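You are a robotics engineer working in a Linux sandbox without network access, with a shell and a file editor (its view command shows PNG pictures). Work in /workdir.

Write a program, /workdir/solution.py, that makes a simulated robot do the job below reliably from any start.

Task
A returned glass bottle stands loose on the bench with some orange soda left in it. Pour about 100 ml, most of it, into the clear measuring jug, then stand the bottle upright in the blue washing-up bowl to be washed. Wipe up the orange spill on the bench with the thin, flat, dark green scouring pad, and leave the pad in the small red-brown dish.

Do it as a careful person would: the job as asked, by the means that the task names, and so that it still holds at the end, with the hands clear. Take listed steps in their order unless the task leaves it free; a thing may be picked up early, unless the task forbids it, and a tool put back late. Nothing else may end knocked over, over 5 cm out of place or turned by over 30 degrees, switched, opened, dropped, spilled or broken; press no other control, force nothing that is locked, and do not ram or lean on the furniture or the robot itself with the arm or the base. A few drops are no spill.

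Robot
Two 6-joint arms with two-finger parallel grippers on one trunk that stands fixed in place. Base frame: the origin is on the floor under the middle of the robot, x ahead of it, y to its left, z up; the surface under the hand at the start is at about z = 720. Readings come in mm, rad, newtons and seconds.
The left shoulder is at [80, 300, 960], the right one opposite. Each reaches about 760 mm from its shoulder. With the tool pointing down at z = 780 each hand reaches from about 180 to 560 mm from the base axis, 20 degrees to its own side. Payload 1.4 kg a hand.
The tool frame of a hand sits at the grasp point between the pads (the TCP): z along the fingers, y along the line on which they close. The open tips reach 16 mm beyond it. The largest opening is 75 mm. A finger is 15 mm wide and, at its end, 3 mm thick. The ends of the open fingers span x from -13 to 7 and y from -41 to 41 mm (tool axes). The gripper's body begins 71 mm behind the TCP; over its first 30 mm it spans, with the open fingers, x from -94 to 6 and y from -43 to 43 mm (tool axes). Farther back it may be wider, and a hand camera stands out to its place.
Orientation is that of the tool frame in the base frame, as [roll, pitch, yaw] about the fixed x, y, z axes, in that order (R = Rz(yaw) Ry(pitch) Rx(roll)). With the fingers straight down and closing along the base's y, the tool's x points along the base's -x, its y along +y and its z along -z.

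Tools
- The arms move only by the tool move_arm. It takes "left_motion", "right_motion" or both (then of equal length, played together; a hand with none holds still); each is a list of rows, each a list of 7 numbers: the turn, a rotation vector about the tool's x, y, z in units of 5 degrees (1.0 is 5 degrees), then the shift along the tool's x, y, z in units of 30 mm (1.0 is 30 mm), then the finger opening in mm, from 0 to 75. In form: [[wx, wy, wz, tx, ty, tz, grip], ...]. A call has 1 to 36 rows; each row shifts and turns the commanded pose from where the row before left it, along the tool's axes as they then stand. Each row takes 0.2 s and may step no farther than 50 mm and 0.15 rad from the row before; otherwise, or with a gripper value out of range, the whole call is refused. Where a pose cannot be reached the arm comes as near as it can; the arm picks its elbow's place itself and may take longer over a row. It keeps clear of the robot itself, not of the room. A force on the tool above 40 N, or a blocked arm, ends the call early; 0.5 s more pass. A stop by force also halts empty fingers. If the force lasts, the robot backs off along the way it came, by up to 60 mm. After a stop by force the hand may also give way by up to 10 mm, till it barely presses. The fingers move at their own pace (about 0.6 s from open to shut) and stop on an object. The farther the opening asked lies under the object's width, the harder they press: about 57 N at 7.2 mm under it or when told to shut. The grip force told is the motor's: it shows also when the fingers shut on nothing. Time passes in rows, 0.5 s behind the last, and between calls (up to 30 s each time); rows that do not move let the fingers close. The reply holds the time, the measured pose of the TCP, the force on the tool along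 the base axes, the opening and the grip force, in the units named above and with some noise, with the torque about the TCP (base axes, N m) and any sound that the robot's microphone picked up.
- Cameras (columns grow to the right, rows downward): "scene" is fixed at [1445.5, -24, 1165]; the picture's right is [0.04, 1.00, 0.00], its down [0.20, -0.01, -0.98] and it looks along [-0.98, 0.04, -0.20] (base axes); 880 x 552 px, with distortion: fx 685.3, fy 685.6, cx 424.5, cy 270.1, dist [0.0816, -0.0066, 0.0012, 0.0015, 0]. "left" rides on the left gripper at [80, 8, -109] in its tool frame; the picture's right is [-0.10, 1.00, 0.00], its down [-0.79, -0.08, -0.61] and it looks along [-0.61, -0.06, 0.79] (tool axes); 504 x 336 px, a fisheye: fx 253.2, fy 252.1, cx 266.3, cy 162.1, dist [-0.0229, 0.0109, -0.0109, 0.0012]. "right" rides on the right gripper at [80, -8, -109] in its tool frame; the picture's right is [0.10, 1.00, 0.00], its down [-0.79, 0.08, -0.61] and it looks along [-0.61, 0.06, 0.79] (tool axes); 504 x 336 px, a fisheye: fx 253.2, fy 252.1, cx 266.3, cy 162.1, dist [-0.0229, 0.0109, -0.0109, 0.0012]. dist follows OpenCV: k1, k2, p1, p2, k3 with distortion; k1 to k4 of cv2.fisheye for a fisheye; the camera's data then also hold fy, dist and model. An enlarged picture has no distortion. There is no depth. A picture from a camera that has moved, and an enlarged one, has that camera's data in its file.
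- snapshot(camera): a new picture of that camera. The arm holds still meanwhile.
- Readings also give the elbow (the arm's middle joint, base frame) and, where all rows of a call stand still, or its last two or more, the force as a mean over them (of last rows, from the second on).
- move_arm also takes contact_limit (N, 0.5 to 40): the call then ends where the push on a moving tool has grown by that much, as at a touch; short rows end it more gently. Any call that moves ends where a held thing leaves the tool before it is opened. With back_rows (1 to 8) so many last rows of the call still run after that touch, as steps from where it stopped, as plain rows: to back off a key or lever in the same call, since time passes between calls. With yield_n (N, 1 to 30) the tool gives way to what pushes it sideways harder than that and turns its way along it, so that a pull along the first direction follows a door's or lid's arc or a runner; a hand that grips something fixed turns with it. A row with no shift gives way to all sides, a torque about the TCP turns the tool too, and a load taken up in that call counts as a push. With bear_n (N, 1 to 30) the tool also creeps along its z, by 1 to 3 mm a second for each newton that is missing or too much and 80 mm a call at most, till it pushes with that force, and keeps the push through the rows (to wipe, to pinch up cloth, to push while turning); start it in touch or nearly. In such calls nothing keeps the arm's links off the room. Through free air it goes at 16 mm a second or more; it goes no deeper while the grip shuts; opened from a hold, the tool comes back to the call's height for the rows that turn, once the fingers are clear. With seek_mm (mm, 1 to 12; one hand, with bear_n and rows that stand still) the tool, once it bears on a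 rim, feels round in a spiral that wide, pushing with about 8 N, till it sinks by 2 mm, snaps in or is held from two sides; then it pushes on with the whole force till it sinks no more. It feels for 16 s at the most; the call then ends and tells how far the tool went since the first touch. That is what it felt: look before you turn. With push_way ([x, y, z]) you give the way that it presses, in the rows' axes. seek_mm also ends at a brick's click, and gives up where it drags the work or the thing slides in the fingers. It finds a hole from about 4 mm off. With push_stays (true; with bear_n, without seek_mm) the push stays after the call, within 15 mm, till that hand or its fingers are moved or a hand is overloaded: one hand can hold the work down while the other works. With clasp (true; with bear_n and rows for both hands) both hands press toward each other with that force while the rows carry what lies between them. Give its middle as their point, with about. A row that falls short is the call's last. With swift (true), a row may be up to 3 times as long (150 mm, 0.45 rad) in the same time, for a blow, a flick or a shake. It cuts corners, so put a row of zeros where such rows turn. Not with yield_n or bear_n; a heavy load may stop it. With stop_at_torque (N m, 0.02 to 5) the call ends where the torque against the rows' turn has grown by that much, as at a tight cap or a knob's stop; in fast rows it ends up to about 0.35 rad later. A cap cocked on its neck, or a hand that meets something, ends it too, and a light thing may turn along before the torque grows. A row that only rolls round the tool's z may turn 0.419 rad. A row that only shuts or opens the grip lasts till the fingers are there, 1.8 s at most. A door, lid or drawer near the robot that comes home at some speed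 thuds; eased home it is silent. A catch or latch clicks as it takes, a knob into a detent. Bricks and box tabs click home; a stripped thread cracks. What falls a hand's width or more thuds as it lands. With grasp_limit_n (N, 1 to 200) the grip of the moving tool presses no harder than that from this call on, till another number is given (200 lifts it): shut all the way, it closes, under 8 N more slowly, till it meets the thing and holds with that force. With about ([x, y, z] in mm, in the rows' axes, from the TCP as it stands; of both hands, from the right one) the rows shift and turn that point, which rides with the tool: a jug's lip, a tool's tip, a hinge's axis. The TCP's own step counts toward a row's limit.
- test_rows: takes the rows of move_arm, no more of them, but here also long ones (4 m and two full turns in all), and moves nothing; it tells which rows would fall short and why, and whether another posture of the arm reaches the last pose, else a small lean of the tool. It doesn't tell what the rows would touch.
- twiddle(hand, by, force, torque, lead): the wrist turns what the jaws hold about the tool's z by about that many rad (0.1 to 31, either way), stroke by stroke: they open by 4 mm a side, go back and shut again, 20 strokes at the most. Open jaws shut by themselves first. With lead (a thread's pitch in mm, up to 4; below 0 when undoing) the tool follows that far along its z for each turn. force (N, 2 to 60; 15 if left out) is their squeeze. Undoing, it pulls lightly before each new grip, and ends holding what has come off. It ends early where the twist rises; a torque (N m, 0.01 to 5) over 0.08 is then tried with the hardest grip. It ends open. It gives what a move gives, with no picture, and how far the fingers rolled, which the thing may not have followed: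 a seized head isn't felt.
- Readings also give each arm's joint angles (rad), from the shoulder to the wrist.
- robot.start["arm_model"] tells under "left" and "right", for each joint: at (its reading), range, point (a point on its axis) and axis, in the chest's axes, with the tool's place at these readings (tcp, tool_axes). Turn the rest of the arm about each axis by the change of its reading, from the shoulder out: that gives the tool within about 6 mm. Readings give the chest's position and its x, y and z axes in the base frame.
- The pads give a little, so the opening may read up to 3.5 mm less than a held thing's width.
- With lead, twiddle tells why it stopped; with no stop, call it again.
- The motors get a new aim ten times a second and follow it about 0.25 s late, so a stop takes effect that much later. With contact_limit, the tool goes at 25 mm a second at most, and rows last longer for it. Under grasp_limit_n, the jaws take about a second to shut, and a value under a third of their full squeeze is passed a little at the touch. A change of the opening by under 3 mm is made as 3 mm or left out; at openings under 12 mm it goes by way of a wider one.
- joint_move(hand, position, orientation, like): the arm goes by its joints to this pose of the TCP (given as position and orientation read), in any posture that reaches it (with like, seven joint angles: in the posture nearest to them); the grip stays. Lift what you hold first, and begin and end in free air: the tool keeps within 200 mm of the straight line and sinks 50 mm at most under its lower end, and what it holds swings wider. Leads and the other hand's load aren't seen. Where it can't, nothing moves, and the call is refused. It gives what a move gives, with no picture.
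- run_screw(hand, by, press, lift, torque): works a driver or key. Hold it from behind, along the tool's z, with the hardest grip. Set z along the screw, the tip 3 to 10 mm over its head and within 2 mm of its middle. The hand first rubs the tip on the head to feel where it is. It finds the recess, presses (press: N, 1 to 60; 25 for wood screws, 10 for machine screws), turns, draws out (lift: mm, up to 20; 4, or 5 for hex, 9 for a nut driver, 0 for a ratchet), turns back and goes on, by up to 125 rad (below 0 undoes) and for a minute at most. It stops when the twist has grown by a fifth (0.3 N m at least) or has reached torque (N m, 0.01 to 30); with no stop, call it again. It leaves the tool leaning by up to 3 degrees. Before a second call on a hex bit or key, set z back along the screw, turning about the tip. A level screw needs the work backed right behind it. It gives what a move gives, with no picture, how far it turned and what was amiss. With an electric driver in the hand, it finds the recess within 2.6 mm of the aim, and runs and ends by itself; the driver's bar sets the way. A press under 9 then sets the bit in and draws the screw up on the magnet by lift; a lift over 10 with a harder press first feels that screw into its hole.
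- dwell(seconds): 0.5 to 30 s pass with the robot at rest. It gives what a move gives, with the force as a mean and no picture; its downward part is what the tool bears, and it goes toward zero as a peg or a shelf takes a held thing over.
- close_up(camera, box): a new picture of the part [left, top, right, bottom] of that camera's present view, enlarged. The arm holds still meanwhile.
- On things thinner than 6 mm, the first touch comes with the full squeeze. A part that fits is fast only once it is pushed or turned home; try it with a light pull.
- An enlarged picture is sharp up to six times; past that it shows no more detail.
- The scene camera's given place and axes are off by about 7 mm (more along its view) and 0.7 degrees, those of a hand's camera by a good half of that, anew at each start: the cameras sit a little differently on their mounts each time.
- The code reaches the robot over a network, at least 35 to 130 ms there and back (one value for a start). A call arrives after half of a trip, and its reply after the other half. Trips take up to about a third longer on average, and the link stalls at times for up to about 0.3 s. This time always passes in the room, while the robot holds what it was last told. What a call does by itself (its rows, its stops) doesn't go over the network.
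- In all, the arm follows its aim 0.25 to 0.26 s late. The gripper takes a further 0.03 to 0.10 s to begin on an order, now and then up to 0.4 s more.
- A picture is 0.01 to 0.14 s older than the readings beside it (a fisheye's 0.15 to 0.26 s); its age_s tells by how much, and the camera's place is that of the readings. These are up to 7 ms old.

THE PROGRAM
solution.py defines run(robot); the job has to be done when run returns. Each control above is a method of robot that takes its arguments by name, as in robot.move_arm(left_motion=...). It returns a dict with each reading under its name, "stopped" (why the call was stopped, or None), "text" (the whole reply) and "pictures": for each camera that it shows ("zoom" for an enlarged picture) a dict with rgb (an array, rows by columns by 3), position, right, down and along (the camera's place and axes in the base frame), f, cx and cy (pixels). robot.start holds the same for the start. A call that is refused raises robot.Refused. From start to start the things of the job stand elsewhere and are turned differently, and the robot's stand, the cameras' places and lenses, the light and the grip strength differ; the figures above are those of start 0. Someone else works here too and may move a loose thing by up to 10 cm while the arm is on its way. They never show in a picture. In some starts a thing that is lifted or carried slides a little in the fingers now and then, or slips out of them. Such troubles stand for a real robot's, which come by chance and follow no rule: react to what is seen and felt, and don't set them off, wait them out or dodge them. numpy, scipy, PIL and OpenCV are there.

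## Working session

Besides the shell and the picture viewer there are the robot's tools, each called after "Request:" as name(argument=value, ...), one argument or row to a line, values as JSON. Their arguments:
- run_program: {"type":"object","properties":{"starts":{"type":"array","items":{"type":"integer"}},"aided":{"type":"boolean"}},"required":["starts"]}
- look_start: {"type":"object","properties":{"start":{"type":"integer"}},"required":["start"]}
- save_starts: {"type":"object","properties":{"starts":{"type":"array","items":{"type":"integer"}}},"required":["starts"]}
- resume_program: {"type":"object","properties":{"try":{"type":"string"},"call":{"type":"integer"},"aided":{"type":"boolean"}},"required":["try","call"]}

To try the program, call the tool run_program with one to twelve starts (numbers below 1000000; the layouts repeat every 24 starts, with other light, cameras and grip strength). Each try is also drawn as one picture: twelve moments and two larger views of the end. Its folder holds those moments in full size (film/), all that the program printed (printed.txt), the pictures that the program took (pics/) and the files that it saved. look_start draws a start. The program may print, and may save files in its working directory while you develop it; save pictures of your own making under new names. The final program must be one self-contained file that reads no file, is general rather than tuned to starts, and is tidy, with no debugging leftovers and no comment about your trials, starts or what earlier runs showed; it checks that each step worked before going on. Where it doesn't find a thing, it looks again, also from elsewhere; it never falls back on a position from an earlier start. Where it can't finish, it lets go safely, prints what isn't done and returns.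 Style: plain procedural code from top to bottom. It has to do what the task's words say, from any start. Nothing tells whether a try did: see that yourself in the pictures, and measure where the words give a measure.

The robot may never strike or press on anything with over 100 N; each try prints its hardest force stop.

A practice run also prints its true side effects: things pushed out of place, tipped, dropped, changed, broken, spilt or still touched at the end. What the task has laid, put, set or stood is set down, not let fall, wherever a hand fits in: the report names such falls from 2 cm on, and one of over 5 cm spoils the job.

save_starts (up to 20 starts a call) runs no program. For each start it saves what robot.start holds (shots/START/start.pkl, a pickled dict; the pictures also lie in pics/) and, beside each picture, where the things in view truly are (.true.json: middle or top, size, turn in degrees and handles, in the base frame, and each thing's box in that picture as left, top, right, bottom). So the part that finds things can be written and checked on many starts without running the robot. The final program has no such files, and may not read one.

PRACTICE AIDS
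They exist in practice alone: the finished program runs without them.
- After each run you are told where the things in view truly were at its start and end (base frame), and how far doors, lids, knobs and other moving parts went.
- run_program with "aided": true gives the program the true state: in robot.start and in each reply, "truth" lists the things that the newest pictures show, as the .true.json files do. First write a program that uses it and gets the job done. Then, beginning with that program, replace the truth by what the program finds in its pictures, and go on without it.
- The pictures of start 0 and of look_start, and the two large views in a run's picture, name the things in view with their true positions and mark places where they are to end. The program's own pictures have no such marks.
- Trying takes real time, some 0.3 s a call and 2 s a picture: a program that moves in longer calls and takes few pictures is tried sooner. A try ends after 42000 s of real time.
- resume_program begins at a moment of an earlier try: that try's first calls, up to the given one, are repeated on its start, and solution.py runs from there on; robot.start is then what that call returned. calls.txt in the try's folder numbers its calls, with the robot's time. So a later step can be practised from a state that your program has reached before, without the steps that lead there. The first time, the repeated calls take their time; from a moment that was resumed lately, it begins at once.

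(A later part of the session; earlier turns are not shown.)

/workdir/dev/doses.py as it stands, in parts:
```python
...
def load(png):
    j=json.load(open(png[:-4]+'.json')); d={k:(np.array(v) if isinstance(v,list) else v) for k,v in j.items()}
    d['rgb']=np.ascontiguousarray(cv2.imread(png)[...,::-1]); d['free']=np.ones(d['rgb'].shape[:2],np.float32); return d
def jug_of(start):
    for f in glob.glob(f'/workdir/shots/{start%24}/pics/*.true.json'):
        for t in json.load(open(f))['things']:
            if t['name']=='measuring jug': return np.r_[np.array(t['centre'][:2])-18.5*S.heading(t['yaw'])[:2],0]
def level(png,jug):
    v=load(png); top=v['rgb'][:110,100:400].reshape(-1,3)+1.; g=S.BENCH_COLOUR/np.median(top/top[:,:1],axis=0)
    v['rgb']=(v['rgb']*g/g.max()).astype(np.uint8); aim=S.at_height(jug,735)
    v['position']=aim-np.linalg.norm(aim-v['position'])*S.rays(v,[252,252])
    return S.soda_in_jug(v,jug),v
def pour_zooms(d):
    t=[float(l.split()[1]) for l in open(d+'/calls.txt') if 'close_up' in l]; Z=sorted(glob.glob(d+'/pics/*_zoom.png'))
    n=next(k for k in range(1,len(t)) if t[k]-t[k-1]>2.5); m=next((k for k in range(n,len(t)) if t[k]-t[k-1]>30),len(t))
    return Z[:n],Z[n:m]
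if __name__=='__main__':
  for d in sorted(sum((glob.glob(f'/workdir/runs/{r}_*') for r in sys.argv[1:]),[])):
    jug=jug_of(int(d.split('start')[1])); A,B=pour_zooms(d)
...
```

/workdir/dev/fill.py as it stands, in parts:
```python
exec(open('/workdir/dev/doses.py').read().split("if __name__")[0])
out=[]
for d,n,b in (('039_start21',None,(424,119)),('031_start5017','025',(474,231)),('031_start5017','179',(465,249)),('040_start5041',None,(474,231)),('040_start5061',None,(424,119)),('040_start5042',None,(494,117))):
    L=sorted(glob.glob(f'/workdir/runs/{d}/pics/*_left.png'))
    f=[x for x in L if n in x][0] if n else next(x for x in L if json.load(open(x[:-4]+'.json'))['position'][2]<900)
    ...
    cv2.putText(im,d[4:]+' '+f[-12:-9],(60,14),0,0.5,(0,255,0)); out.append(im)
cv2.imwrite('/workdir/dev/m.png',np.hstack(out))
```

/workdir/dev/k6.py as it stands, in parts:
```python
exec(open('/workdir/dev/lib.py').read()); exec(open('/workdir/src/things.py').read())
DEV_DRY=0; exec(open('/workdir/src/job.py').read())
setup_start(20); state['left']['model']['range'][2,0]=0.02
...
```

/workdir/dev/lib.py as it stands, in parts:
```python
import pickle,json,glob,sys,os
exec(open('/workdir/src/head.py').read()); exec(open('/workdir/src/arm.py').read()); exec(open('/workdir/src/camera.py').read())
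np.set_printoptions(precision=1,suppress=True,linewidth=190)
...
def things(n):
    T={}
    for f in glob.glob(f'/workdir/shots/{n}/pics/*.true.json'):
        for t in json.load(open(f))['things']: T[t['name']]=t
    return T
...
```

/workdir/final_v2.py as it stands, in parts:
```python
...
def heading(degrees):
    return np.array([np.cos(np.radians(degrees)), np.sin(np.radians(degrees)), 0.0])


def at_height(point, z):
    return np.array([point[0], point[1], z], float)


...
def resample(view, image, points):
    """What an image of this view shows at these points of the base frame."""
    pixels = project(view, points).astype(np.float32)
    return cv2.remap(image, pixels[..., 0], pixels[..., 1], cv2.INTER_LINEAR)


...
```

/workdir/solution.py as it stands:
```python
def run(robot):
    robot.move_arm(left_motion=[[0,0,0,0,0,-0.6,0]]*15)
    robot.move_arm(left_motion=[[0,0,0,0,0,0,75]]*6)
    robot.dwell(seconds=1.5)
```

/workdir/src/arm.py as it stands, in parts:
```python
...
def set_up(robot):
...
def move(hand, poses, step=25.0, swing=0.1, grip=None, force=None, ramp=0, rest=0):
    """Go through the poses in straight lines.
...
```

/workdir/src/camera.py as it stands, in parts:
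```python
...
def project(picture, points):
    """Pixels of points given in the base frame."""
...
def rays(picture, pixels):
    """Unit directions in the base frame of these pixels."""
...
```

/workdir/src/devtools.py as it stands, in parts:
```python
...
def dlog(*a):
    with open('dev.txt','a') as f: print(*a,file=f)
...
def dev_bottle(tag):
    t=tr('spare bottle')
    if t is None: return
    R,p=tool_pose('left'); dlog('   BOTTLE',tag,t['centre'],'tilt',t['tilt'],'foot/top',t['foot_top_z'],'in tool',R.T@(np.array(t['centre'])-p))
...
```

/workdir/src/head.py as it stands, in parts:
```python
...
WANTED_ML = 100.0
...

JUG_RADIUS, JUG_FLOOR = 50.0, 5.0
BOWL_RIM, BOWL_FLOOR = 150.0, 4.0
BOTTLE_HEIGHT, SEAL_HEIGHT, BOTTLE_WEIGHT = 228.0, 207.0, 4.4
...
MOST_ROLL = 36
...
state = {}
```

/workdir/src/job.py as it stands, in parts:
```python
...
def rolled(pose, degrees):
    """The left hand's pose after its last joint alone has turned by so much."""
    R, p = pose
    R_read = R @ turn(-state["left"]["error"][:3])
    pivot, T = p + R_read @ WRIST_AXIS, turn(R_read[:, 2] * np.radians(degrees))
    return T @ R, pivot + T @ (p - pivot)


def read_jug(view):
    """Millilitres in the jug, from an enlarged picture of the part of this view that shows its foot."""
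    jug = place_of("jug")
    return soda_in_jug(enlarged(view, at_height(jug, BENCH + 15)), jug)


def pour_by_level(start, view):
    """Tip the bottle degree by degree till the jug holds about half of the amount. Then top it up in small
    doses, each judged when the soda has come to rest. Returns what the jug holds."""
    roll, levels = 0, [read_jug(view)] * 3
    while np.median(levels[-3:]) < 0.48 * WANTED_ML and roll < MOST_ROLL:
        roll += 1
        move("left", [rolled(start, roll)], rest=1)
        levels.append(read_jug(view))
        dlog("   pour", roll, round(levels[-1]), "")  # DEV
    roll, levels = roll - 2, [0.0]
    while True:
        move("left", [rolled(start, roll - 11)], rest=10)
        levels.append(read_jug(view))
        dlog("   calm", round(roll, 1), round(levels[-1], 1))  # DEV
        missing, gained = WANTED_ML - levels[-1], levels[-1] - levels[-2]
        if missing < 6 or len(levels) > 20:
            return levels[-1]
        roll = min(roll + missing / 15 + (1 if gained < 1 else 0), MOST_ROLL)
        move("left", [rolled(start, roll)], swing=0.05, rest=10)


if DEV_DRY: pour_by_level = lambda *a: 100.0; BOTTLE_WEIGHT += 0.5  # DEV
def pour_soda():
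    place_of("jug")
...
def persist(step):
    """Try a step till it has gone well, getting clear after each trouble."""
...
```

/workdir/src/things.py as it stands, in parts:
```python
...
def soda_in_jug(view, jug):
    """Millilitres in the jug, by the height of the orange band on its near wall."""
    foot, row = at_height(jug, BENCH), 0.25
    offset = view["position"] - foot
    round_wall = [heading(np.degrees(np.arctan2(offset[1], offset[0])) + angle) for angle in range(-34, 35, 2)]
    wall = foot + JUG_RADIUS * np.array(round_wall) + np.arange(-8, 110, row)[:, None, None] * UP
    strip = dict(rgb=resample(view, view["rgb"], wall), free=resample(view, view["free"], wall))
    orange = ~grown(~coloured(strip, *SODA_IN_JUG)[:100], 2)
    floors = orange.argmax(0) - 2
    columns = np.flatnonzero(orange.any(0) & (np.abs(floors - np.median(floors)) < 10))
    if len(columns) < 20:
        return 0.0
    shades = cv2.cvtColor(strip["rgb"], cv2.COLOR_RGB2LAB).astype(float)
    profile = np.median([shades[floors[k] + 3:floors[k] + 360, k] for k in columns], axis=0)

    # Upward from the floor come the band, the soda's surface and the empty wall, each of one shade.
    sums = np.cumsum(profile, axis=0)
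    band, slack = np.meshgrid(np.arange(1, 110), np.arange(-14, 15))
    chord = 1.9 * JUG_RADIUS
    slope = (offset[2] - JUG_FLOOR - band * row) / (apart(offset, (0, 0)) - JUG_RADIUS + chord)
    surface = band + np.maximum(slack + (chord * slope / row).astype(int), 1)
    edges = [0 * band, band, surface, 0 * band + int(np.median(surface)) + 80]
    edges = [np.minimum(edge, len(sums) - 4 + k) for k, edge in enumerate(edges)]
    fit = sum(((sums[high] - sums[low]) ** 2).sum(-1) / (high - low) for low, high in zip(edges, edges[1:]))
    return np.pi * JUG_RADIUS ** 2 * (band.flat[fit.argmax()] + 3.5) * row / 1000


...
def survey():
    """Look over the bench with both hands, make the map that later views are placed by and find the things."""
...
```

```bash
cd /workdir && cp final_v2.py solution.py
cat > dev/cal.py <<'E'
exec(open('/workdir/dev/doses.py').read().split("if __name__")[0])
CAL=[('031_start5017',83),('040_start5041',94),('040_start5043',74),('040_start5048',90),('040_start5042',89)]
if __name__=='__main__':
  out=[];bot=[]
  for d,true in CAL:
    d='/workdir/runs/'+d; s=int(d[-4:]); jug=jug_of(s); A,B=pour_zooms(d); ml,v=level(B[-1],jug)
    foot=S.at_height(jug,720); off=v['position']-foot; a0=np.degrees(np.arctan2(off[1],off[0]))
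    zs=np.arange(50,-8,-0.125)
    wall=np.array([[foot+(50+0.075*(h-5))*S.heading(a0+a)+h*S.UP for a in np.arange(-45,45,0.3)] for h in zs])
    im=np.ascontiguousarray(S.resample(v,v['rgb'],wall)[...,::-1]); im=np.clip(im*(150/np.median(im[...,2])),0,255).astype(np.uint8)
    for h in range(-5,50,5):
        y=int((50-h)/0.125); cv2.line(im,(0,y),(14,y),(255,255,255)); cv2.putText(im,str(h),(16,y+4),0,0.35,(255,255,255))
    cv2.putText(im,f"{s} true {true} read {ml:.0f}",(50,14),0,0.5,(0,255,0)); out.append(im)
    L=sorted(glob.glob(d+'/pics/*_left.png')); f=next(x for x in L if json.load(open(x[:-4]+'.json'))['position'][2]<900)
    w=load(f); c=w['rgb'][0:130,205:305][::-1,::-1,::-1]; bot.append(cv2.resize(c,(300,390),interpolation=cv2.INTER_CUBIC))
    print(s,'camera height',round(off[2]),'dist',round(np.hypot(*off[:2])))
  cv2.imwrite('/workdir/dev/m.png',np.vstack([np.hstack(out),np.hstack(bot)]))
E
python3 dev/cal.py
```

```text
5017 camera height 45 dist 301
5041 camera height 48 dist 295
5043 camera height 61 dist 316
5048 camera height 44 dist 315
5042 camera height 86 dist 301
```

View /workdir/dev/m.png

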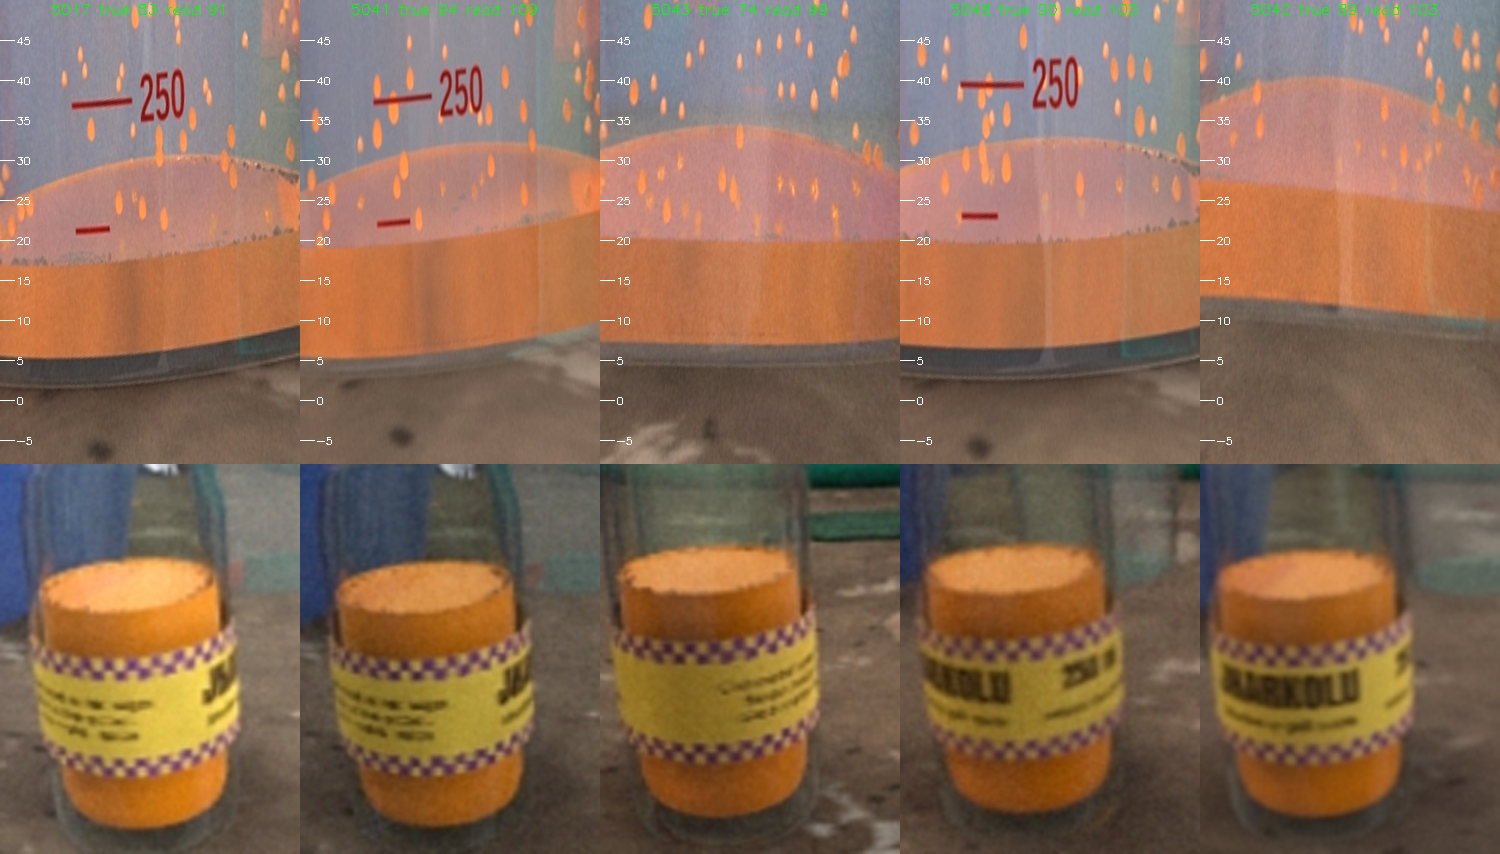

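```bash
cd /workdir
cat > dev/rest.py <<'E'
exec(open('/workdir/dev/cal.py').read().split("if __name__=='__main__':\n  out")[0])
out=[]
for d,true in CAL:
    d='/workdir/runs/'+d; A,B=pour_zooms(d); n=int(B[-1][-12:-9])
    L=[x for x in sorted(glob.glob(d+'/pics/*_left.png')) if int(x[-12:-9])>n]; w=load(L[1])
    c=w['rgb'][0:100,228:300][::-1,::-1,::-1]; im=cv2.resize(c,(300,417),interpolation=cv2.INTER_CUBIC); cv2.putText(im,f"{d[-4:]} rest {140-true}",(5,14),0,0.5,(0,255,0)); out.append(im)
sc=[]
for r in ('041_start5017','042_start5041','043_start5043','044_start5048','045_start5042'):
    f=sorted(glob.glob(f'/workdir/runs/{r}/film/*.png'))[-1]; im=cv2.imread(f); sc.append(cv2.resize(im,(300,int(300*im.shape[0]/im.shape[1]))))
cv2.imwrite('/workdir/dev/m.png',np.vstack([np.hstack(out),np.hstack(sc)]))
E
python3 dev/rest.py
```

```text
(no output)
```

View /workdir/dev/m.png

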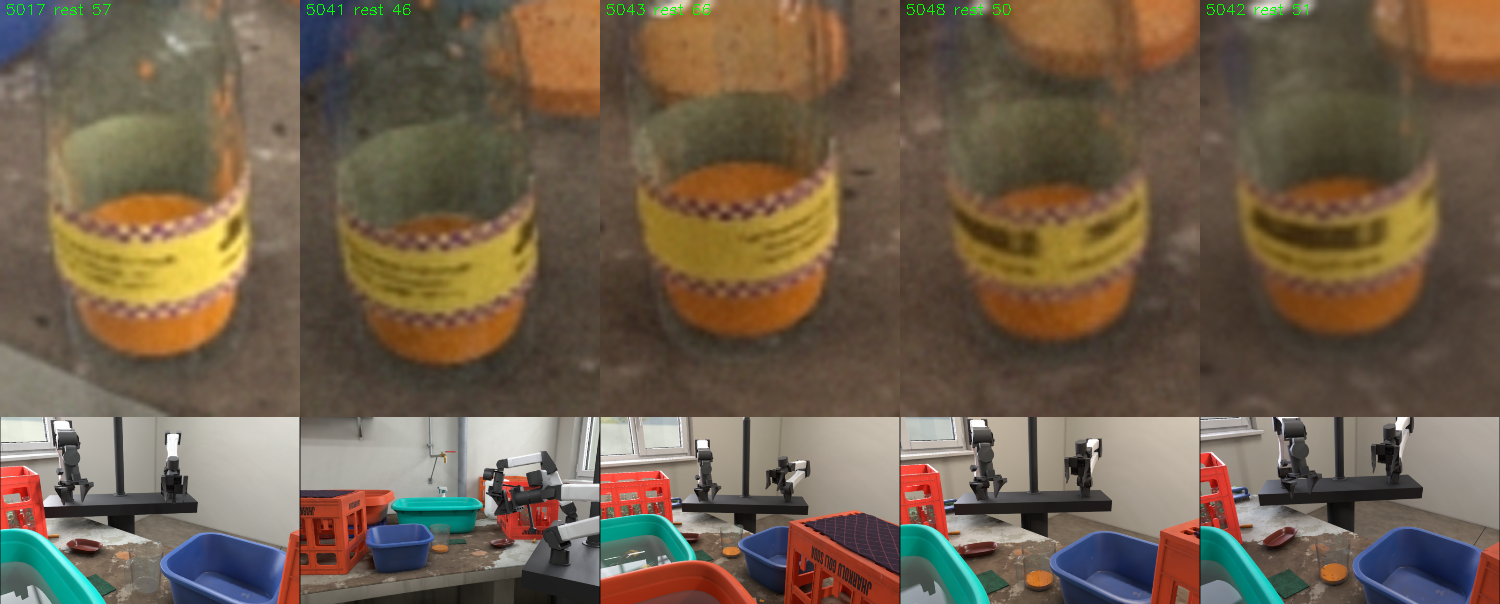

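```bash
cd /workdir; python3 - <<'E'
import json,glob,sys,numpy as np
exec(open('/workdir/dev/doses.py').read().split("if __name__")[0])
d='/workdir/runs/040_start5043'; A,B=pour_zooms(d); z=json.load(open(B[-1][:-4]+'.json')); 
R=[x for x in sorted(glob.glob(d+'/pics/*_right.png')) if x<B[-1]][-1]; r=load(R); zz=load(B[-1])
c=S.project(r,zz['position']+300*S.rays(zz,[252,252])); print(R,c,{k:z[k] for k in('f','cx','cy')})
c=np.round(c).astype(int).tolist()
open('/workdir/solution.py','w').write(f'''def run(robot):
    for t in (0.5,2,4,8,15):
        robot.dwell(seconds=t); robot.close_up(camera="right",box=[{c[0]-60},{c[1]-60},{c[0]+60},{c[1]+60}])
''')
E
```

```text
/workdir/runs/040_start5043/pics/042_right.png [258.12371029 134.19490341] {'f': 998.9, 'cx': 283.9, 'cy': 356.6}
```

Request:
resume_program(
  try="040_start5043",
  call=67,
)

```text
start 5043: the program ran to its end; ended at 112 s after 10 calls; force stops 0; side effects: loose bottle tipped; loose bottle is still touched; picture: runs/046_start5043/film.png
truly, at the start (base frame, mm): spare bottle middle [401.0, 91.0, 834.0], turned 43.0 degrees; measuring jug middle [591.0, -40.0, 792.0], turned 148.0 degrees; washing up bowl middle [771.0, 205.0, 795.0], turned -45.0 degrees; scouring pad middle [654.0, -210.0, 723.0], its own corners [[679.0, -134.0, 723.0], [579.0, -209.0, 723.0], [627.0, -283.0, 725.0], [727.0, -208.0, 723.0]], 100% lying open; soap dish middle [470.0, -327.0, 735.0], turned 93.0 degrees; clean bottle middle [353.0, -490.0, 842.0], turned 83.0 degrees; clean bottle middle [290.0, -524.0, 842.0], turned -36.0 degrees; clean bottle middle [385.0, -553.0, 842.0], turned 111.0 degrees; marble opener middle [223.0, -463.0, 729.0], turned -176.0 degrees; clean bottle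 middle [324.0, -585.0, 842.0], turned -13.0 degrees; clean bottle middle [419.0, -614.0, 842.0], turned 124.0 degrees; clean bottle middle [358.0, -647.0, 842.0], turned -57.0 degrees; clean bottle middle [452.0, -673.0, 842.0], turned 122.0 degrees; clean bottle middle [295.0, -679.0, 842.0], turned -65.0 degrees; clean bottle crate middle [343.0, -694.0, 895.0], turned -61.0 degrees; clean bottle middle [390.0, -707.0, 842.0], turned -14.0 degrees
truly, at the end (base frame, mm): spare bottle middle [606.0, 69.0, 932.0], turned 19.0 degrees; measuring jug middle [591.0, -40.0, 792.0], turned 149.0 degrees; washing up bowl middle [771.0, 205.0, 795.0], turned -45.0 degrees; scouring pad middle [654.0, -210.0, 723.0], its own corners [[679.0, -134.0, 723.0], [579.0, -209.0, 723.0], [627.0, -283.0, 725.0], [727.0, -208.0, 723.0]], 100% lying open; soap dish middle [470.0, -327.0, 735.0], turned 93.0 degrees; clean bottle middle [353.0, -490.0, 842.0], turned 83.0 degrees; marble opener middle [223.0, -463.0, 729.0], turned -176.0 degrees; clean bottle middle [385.0, -553.0, 842.0], turned 111.0 degrees; clean bottle middle [290.0, -524.0, 842.0], turned -36.0 degrees; label scrap middle [975.0, 72.0, 720.0], its own corners [[989.0, 86.0, 720.0], [959.0, 83.0, 720.0], [961.0, 59.0, 720.0], [991.0, 62.0, 720.0]], 100% lying open; label scrap middle [976.0, 106.0, 720.0], its own corners [[972.0, 116.0, 720.0], [968.0, 99.0, 720.0], [979.0, 96.0, 720.0], [984.0, 112.0, 720.0]], 100% lying open; clean bottle middle [324.0, -585.0, 842.0], turned -13.0 degrees; clean bottle middle [419.0, -614.0, 842.0], turned 124.0 degrees
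```

```bash
cd /workdir && cp final_v2.py solution.py; cat > dev/ts.py <<'E'
exec(open('/workdir/dev/doses.py').read().split("if __name__")[0])
d=sorted(glob.glob('/workdir/runs/*'))[-1]; jug=jug_of(5043); A,B=pour_zooms('/workdir/runs/040_start5043')
Z=B+sorted(glob.glob(d+'/pics/*_zoom.png'))[-5:]; out=[]
for z in Z:
    ml,v=level(z,jug); print(z[-30:],round(ml)); out.append(cv2.resize(cv2.imread(z)[150:340,60:440][::-1,::-1],(500,250)))
out+=[out[0]*0]*(-len(out)%3)
cv2.imwrite('/workdir/dev/m.png',np.vstack([np.hstack(out[k:k+3]) for k in range(0,len(out),3)]))
E
python3 dev/ts.py
```

```text
40_start5043/pics/075_zoom.png 62
40_start5043/pics/079_zoom.png 99
46_start5043/pics/082_zoom.png 87
46_start5043/pics/084_zoom.png 87
46_start5043/pics/087_zoom.png 87
46_start5043/pics/090_zoom.png 87
46_start5043/pics/093_zoom.png 87
```

View /workdir/dev/m.png

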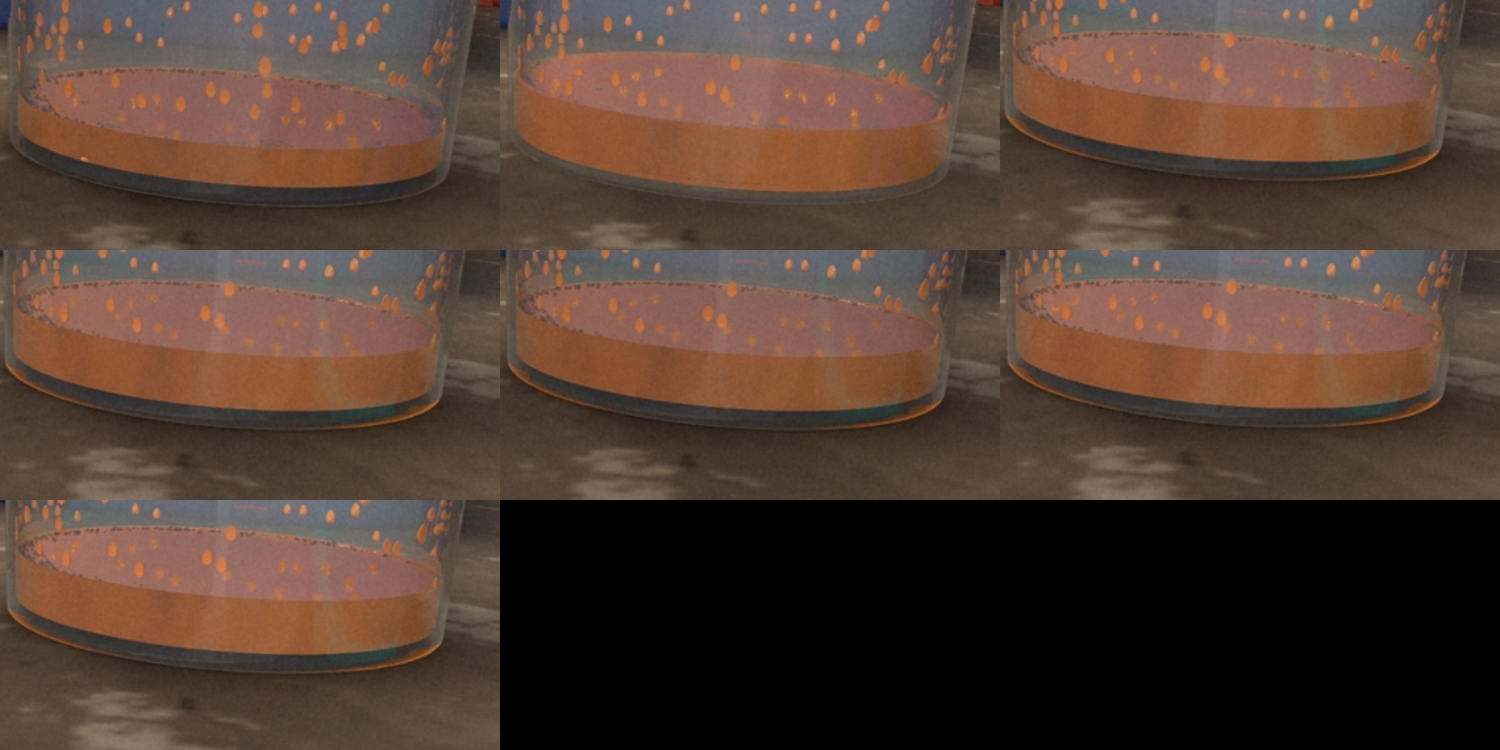

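```bash
cd /workdir
python3 - <<'E'
p='/workdir/src/job.py'
s=open(p).read()
old=s[s.index('def pour_by_level'):s.index('if DEV_DRY: pour_by_level')]
new='''def pour_by_level(start, view):
    """Tip the bottle degree by degree till the jug holds about half of the amount. Then top it up in small
    doses, each judged when the soda has come to rest, for it stands higher while it moves.
    Returns what the jug holds."""
    roll, levels = 0, [read_jug(view)] * 3
    while np.median(levels[-3:]) < 0.45 * WANTED_ML and roll < MOST_ROLL:
        roll += 1
        move("left", [rolled(start, roll)], rest=1)
        levels.append(read_jug(view))
        dlog("   pour", roll, round(levels[-1]), "")  # DEV
    roll, levels = roll - 2, []
    while True:
        move("left", [rolled(start, roll - 11)], rest=28)
        levels.append(read_jug(view))
        dlog("   calm", round(roll, 1), round(levels[-1], 1))  # DEV
        missing, gained = WANTED_ML - levels[-1], np.ptp(levels[-2:])
        if missing < 5 or len(levels) > 20:
            return levels[-1]
        roll = min(roll + max(min(missing, 14) - 0.6 * gained, 0) / 10, MOST_ROLL)
        move("left", [rolled(start, roll)], swing=0.05, rest=10)


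'''
s=s.replace(old,new); open(p,'w').write(s)
p='/workdir/src/things.py'
s=open(p).read()
old='    return np.pi * JUG_RADIUS ** 2 * (band.flat[fit.argmax()] + 3.5) * row / 1000'
assert old in s
s=s.replace(old,'''    depth = (band.flat[fit.argmax()] + 3.5) * row - MENISCUS
    return np.pi * JUG_RADIUS ** 2 * max(depth, 0) / 1000''')
open(p,'w').write(s)
p='/workdir/src/head.py'
s=open(p).read()
old='JUG_RADIUS, JUG_FLOOR = 50.0, 5.0\n'
assert old in s
s=s.replace(old,'''# The jug's inside, and how much higher than its depth the soda shows on the wall.
JUG_RADIUS, JUG_FLOOR, MENISCUS = 50.0, 5.0, 1.4

''')
open(p,'w').write(s)
E
cat > dev/p6.py <<'E'

class Done(Exception): pass
def run(robot):
    global stand_bottle, pour_by_level
    set_up(robot); survey()
    real_pour,real_stand=pour_by_level,stand_bottle
    def pour(start,view):
        ml=real_pour(start,view); dev_bottle('tipped')
        robot.dwell(seconds=5); print('reading',round(ml),'again',round(read_jug(view))); return ml
    def stand(place,floor):
        if not state['poured']: return real_stand(place,floor)
        robot.move_arm(left_motion=[[0,0,0,0,0,-0.6,0]]*17); robot.move_arm(left_motion=[[0,0,0,0,0,0,75]]*6); robot.dwell(seconds=1.5); raise Done
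    pour_by_level,stand_bottle=pour,stand
    try: persist(pour_soda)
    except Done: pass
E
(cat src/head.py src/devtools.py; echo "DEV_DRY=0; DEV_PICS=0; DEV_STEPS=[]"; cat src/arm.py src/camera.py src/things.py src/job.py dev/p6.py) > solution.py; python3 -m py_compile solution.py && echo built
```

```text
built
```

Request:
run_program(
  starts=[5043,5041,5054,5063,5049],
  aided=true,
)

```text
start 5043: the program ran to its end; ended at 138 s after 86 calls; force stops 0; side effects: loose bottle broken; spilled 42 ml or g; loose bottle was dropped, not set down; something was spilt; picture: runs/047_start5043/film.png
truly, at the start (base frame, mm): spare bottle middle [401.0, 91.0, 834.0], turned 43.0 degrees; measuring jug middle [591.0, -40.0, 792.0], turned 148.0 degrees; washing up bowl middle [771.0, 205.0, 795.0], turned -45.0 degrees; scouring pad middle [654.0, -210.0, 723.0], its own corners [[679.0, -134.0, 723.0], [579.0, -209.0, 723.0], [627.0, -283.0, 725.0], [727.0, -208.0, 723.0]], 100% lying open; soap dish middle [470.0, -327.0, 735.0], turned 93.0 degrees; clean bottle middle [353.0, -490.0, 842.0], turned 83.0 degrees; clean bottle middle [290.0, -524.0, 842.0], turned -36.0 degrees; clean bottle middle [385.0, -553.0, 842.0], turned 111.0 degrees; marble opener middle [223.0, -463.0, 729.0], turned -176.0 degrees; clean bottle middle [324.0, -585.0, 842.0], turned -13.0 degrees; clean bottle middle [419.0, -614.0, 842.0], turned 124.0 degrees; clean bottle middle [358.0, -647.0, 842.0], turned -57.0 degrees; clean bottle middle [452.0, -673.0, 842.0], turned 122.0 degrees; clean bottle middle [295.0, -679.0, 842.0], turned -65.0 degrees; clean bottle crate middle [343.0, -694.0, 895.0], turned -61.0 degrees; clean bottle middle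 [390.0, -707.0, 842.0], turned -14.0 degrees
truly, at the end (base frame, mm): spare bottle middle [-10365.0, -21388.0, -59886.0], turned 42.0 degrees; measuring jug middle [591.0, -40.0, 792.0], turned 148.0 degrees; washing up bowl middle [771.0, 205.0, 795.0], turned -45.0 degrees; scouring pad middle [654.0, -210.0, 723.0], its own corners [[679.0, -134.0, 723.0], [579.0, -209.0, 723.0], [627.0, -283.0, 725.0], [727.0, -208.0, 723.0]], 100% lying open; soap dish middle [470.0, -327.0, 735.0], turned 93.0 degrees; clean bottle middle [353.0, -490.0, 842.0], turned 83.0 degrees; clean bottle middle [290.0, -524.0, 842.0], turned -36.0 degrees; clean bottle middle [385.0, -553.0, 842.0], turned 111.0 degrees; marble opener middle [223.0, -463.0, 729.0], turned -176.0 degrees; clean bottle middle [324.0, -585.0, 842.0], turned -13.0 degrees; clean bottle middle [419.0, -614.0, 842.0], turned 124.0 degrees
reading 100 again 98

start 5041: the program ran to its end; ended at 110 s after 78 calls; force stops 0; side effects: loose bottle broken; spilled 44 ml or g; loose bottle was dropped, not set down; something was spilt; picture: runs/047_start5041/film.png
truly, at the start (base frame, mm): spare bottle middle [474.0, 231.0, 834.0], turned -23.0 degrees; measuring jug middle [710.0, 67.0, 792.0], turned -45.0 degrees; washing up bowl middle [806.0, 311.0, 795.0], turned -45.0 degrees; scouring pad middle [689.0, -104.0, 723.0], its own corners [[714.0, -28.0, 723.0], [614.0, -103.0, 723.0], [663.0, -177.0, 725.0], [762.0, -102.0, 723.0]], 100% lying open; soap dish middle [409.0, -170.0, 735.0], turned 61.0 degrees; clean bottle middle [388.0, -384.0, 842.0], turned 83.0 degrees; clean bottle middle [421.0, -447.0, 842.0], turned 111.0 degrees; clean bottle middle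 [325.0, -418.0, 842.0], turned -36.0 degrees; clean bottle middle [454.0, -508.0, 842.0], turned 124.0 degrees; clean bottle middle [359.0, -479.0, 842.0], turned -13.0 degrees; clean bottle middle [394.0, -541.0, 842.0], turned -57.0 degrees; clean bottle middle [487.0, -566.0, 842.0], turned 122.0 degrees; marble opener middle [258.0, -357.0, 729.0], turned -176.0 degrees; clean bottle crate middle [379.0, -588.0, 895.0], turned -61.0 degrees; clean bottle middle [331.0, -573.0, 842.0], turned -65.0 degrees; clean bottle middle [521.0, -628.0, 842.0], turned 99.0 degrees
truly, at the end (base frame, mm): spare bottle middle [-10340.0, -21284.0, -59887.0], turned -14.0 degrees; measuring jug middle [710.0, 67.0, 792.0], turned -45.0 degrees; washing up bowl middle [806.0, 311.0, 795.0], turned -45.0 degrees; scouring pad middle [689.0, -104.0, 723.0], its own corners [[714.0, -28.0, 723.0], [614.0, -103.0, 723.0], [663.0, -177.0, 725.0], [762.0, -102.0, 723.0]], 100% lying open; soap dish middle [409.0, -170.0, 735.0], turned 61.0 degrees; clean bottle middle [388.0, -384.0, 842.0], turned 83.0 degrees; clean bottle middle [325.0, -418.0, 842.0], turned -36.0 degrees; clean bottle middle [359.0, -479.0, 842.0], turned -13.0 degrees; marble opener middle [258.0, -357.0, 729.0], turned -176.0 degrees; clean bottle middle [454.0, -508.0, 842.0], turned 124.0 degrees; clean bottle middle [487.0, -566.0, 842.0], turned 122.0 degrees; clean bottle middle [331.0, -573.0, 842.0], turned -65.0 degrees; clean bottle crate middle [379.0, -588.0, 895.0], turned -61.0 degrees
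reading 100 again 98

start 5054: the program ran to its end; ended at 128 s after 84 calls; force stops 0; side effects: loose bottle broken; spilled 43 ml or g; loose bottle was dropped, not set down; something was spilt; picture: runs/047_start5054/film.png
truly, at the start (base frame, mm): spare bottle middle [572.0, 119.0, 834.0], turned 150.0 degrees; measuring jug middle [665.0, -11.0, 792.0], turned -129.0 degrees; washing up bowl middle [806.0, 240.0, 795.0], turned -45.0 degrees; scouring pad middle [689.0, -175.0, 723.0], its own corners [[714.0, -99.0, 723.0], [614.0, -174.0, 723.0], [663.0, -248.0, 725.0], [762.0, -173.0, 723.0]], 100% lying open; soap dish middle [445.0, -231.0, 735.0], turned 158.0 degrees; clean bottle middle [388.0, -455.0, 842.0], turned 83.0 degrees; clean bottle middle [325.0, -489.0, 842.0], turned -36.0 degrees; clean bottle middle [421.0, -518.0, 842.0], turned 111.0 degrees; marble opener middle [258.0, -428.0, 729.0], turned -176.0 degrees; clean bottle middle [359.0, -550.0, 842.0], turned -13.0 degrees; clean bottle middle [454.0, -578.0, 842.0], turned 124.0 degrees; clean bottle middle [394.0, -612.0, 842.0], turned -57.0 degrees; clean bottle middle [487.0, -637.0, 842.0], turned 122.0 degrees; clean bottle crate middle [379.0, -658.0, 895.0], turned -61.0 degrees; clean bottle middle [425.0, -672.0, 842.0], turned -14.0 degrees; clean bottle middle [364.0, -705.0, 842.0], turned -26.0 degrees
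truly, at the end (base frame, mm): spare bottle middle [-10324.0, -21355.0, -59886.0], turned 153.0 degrees; measuring jug middle [665.0, -11.0, 792.0], turned -129.0 degrees; washing up bowl middle [806.0, 240.0, 795.0], turned -45.0 degrees; scouring pad middle [689.0, -175.0, 723.0], its own corners [[714.0, -99.0, 723.0], [614.0, -174.0, 723.0], [663.0, -248.0, 725.0], [762.0, -173.0, 723.0]], 100% lying open; soap dish middle [445.0, -231.0, 735.0], turned 158.0 degrees; clean bottle middle [388.0, -455.0, 842.0], turned 83.0 degrees; clean bottle middle [325.0, -489.0, 842.0], turned -36.0 degrees; clean bottle middle [421.0, -518.0, 842.0], turned 111.0 degrees; marble opener middle [258.0, -428.0, 729.0], turned -176.0 degrees; clean bottle middle [359.0, -550.0, 842.0], turned -13.0 degrees; clean bottle middle [454.0, -578.0, 842.0], turned 124.0 degrees; clean bottle middle [394.0, -612.0, 842.0], turned -57.0 degrees
reading 100 again 100

start 5063: the program ran to its end; ended at 159 s after 88 calls; force stops 0; side effects: loose bottle broken; spilled 38 ml or g; loose bottle was dropped, not set down; something was spilt; picture: runs/047_start5063/film.png
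truly, at the start (base frame, mm): spare bottle middle [563.0, -18.0, 834.0], turned -52.0 degrees; measuring jug middle [710.0, -74.0, 792.0], turned -45.0 degrees; washing up bowl middle [806.0, 170.0, 795.0], turned -45.0 degrees; scouring pad middle [689.0, -245.0, 723.0], its own corners [[714.0, -169.0, 723.0], [614.0, -245.0, 723.0], [663.0, -319.0, 725.0], [762.0, -244.0, 723.0]], 100% lying open; soap dish middle [356.0, -267.0, 735.0], turned 138.0 degrees; clean bottle middle [388.0, -526.0, 842.0], turned 83.0 degrees; clean bottle middle [325.0, -559.0, 842.0], turned -36.0 degrees; marble opener middle [258.0, -498.0, 729.0], turned -176.0 degrees; clean bottle middle [359.0, -620.0, 842.0], turned -13.0 degrees; clean bottle crate middle [379.0, -729.0, 895.0], turned -61.0 degrees
truly, at the end (base frame, mm): spare bottle middle [-10327.0, -21426.0, -59886.0], turned -56.0 degrees; measuring jug middle [710.0, -74.0, 792.0], turned -45.0 degrees; washing up bowl middle [806.0, 170.0, 795.0], turned -45.0 degrees; scouring pad middle [689.0, -245.0, 723.0], its own corners [[714.0, -169.0, 723.0], [614.0, -245.0, 723.0], [663.0, -319.0, 725.0], [762.0, -244.0, 723.0]], 100% lying open; soap dish middle [356.0, -267.0, 735.0], turned 138.0 degrees; clean bottle middle [388.0, -526.0, 842.0], turned 83.0 degrees; clean bottle middle [325.0, -559.0, 842.0], turned -36.0 degrees; marble opener middle [258.0, -498.0, 729.0], turned -176.0 degrees; clean bottle middle [421.0, -588.0, 842.0], turned 111.0 degrees; clean bottle middle [359.0, -620.0, 842.0], turned -13.0 degrees
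reading 102 again 102

start 5049: the program ran to its end; ended at 135 s after 84 calls; force stops 0; side effects: loose bottle broken; spilled 41 ml or g; loose bottle was dropped, not set down; something was spilt; picture: runs/047_start5049/film.png
truly, at the start (base frame, mm): spare bottle middle [552.0, 125.0, 834.0], turned -159.0 degrees; measuring jug middle [627.0, -19.0, 792.0], turned -136.0 degrees; washing up bowl middle [771.0, 205.0, 795.0], turned -45.0 degrees; scouring pad middle [654.0, -210.0, 723.0], its own corners [[679.0, -134.0, 723.0], [579.0, -209.0, 723.0], [627.0, -283.0, 725.0], [727.0, -208.0, 723.0]], 100% lying open; soap dish middle [443.0, -346.0, 735.0], turned -3.0 degrees; clean bottle middle [353.0, -490.0, 842.0], turned 83.0 degrees; clean bottle middle [290.0, -524.0, 842.0], turned -36.0 degrees; clean bottle middle [385.0, -553.0, 842.0], turned 111.0 degrees; marble opener middle [223.0, -463.0, 729.0], turned -176.0 degrees; clean bottle middle [324.0, -585.0, 842.0], turned -13.0 degrees; clean bottle middle [419.0, -614.0, 842.0], turned 124.0 degrees; clean bottle middle [358.0, -647.0, 842.0], turned -57.0 degrees; clean bottle middle [452.0, -673.0, 842.0], turned 122.0 degrees; clean bottle middle [295.0, -679.0, 842.0], turned -65.0 degrees; clean bottle crate middle [343.0, -694.0, 895.0], turned -61.0 degrees; clean bottle middle [390.0, -707.0, 842.0], turned -14.0 degrees
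truly, at the end (base frame, mm): spare bottle middle [-10363.0, -21391.0, -59886.0], turned -158.0 degrees; measuring jug middle [627.0, -19.0, 792.0], turned -135.0 degrees; washing up bowl middle [771.0, 205.0, 795.0], turned -45.0 degrees; scouring pad middle [654.0, -210.0, 723.0], its own corners [[679.0, -134.0, 723.0], [579.0, -209.0, 723.0], [627.0, -283.0, 725.0], [727.0, -208.0, 723.0]], 100% lying open; soap dish middle [443.0, -346.0, 735.0], turned -3.0 degrees; clean bottle middle [353.0, -490.0, 842.0], turned 83.0 degrees; clean bottle middle [290.0, -524.0, 842.0], turned -36.0 degrees; clean bottle middle [385.0, -553.0, 842.0], turned 111.0 degrees; marble opener middle [223.0, -463.0, 729.0], turned -176.0 degrees; clean bottle middle [324.0, -585.0, 842.0], turned -13.0 degrees; clean bottle middle [419.0, -614.0, 842.0], turned 124.0 degrees
reading 98 again 98
```

```bash
cd /workdir; for d in runs/047_*; do echo "$(basename $d) $(grep -E '^ *pour ' $d/dev.txt | tail -4 | awk '{printf "%s:%s ",$2,$3}') | $(grep -E '^ *calm' $d/dev.txt | awk '{printf "%s:%s ",$2,$3}')"; done
```

```text
047_start5041 11:35 12:45 13:49 14:57  | 12:86.2 13.4:99.9 
047_start5043 11:0 12:137 13:45 14:63  | 12:68.5 13.4:80.3 14.1:86.2 15.1:99.9 
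047_start5049 10:0 11:25 12:55 13:55  | 11:66.6 12.4:78.3 13.1:84.2 14.1:98.0 
047_start5054 12:21 13:41 14:47 15:69  | 13:76.4 14.4:86.2 15.2:99.9 
047_start5063 9:0 10:129 11:29 12:59  | 10:52.8 11.4:62.6 12.2:78.3 12.7:86.2 13.6:90.1 14.3:101.9 
```

```bash
cd /workdir && python3 final.py && cp solution.py final_v3.py && wc solution.py && ls
```

```text
1109 lines
 1109  6129 49617 solution.py
__pycache__
brief.sh
dev
exp.sh
final.py
final_v1.py
final_v2.py
final_v3.py
last.sh
pics
probe.sh
runs
shots
solution.py
src
start0
sum.sh
```

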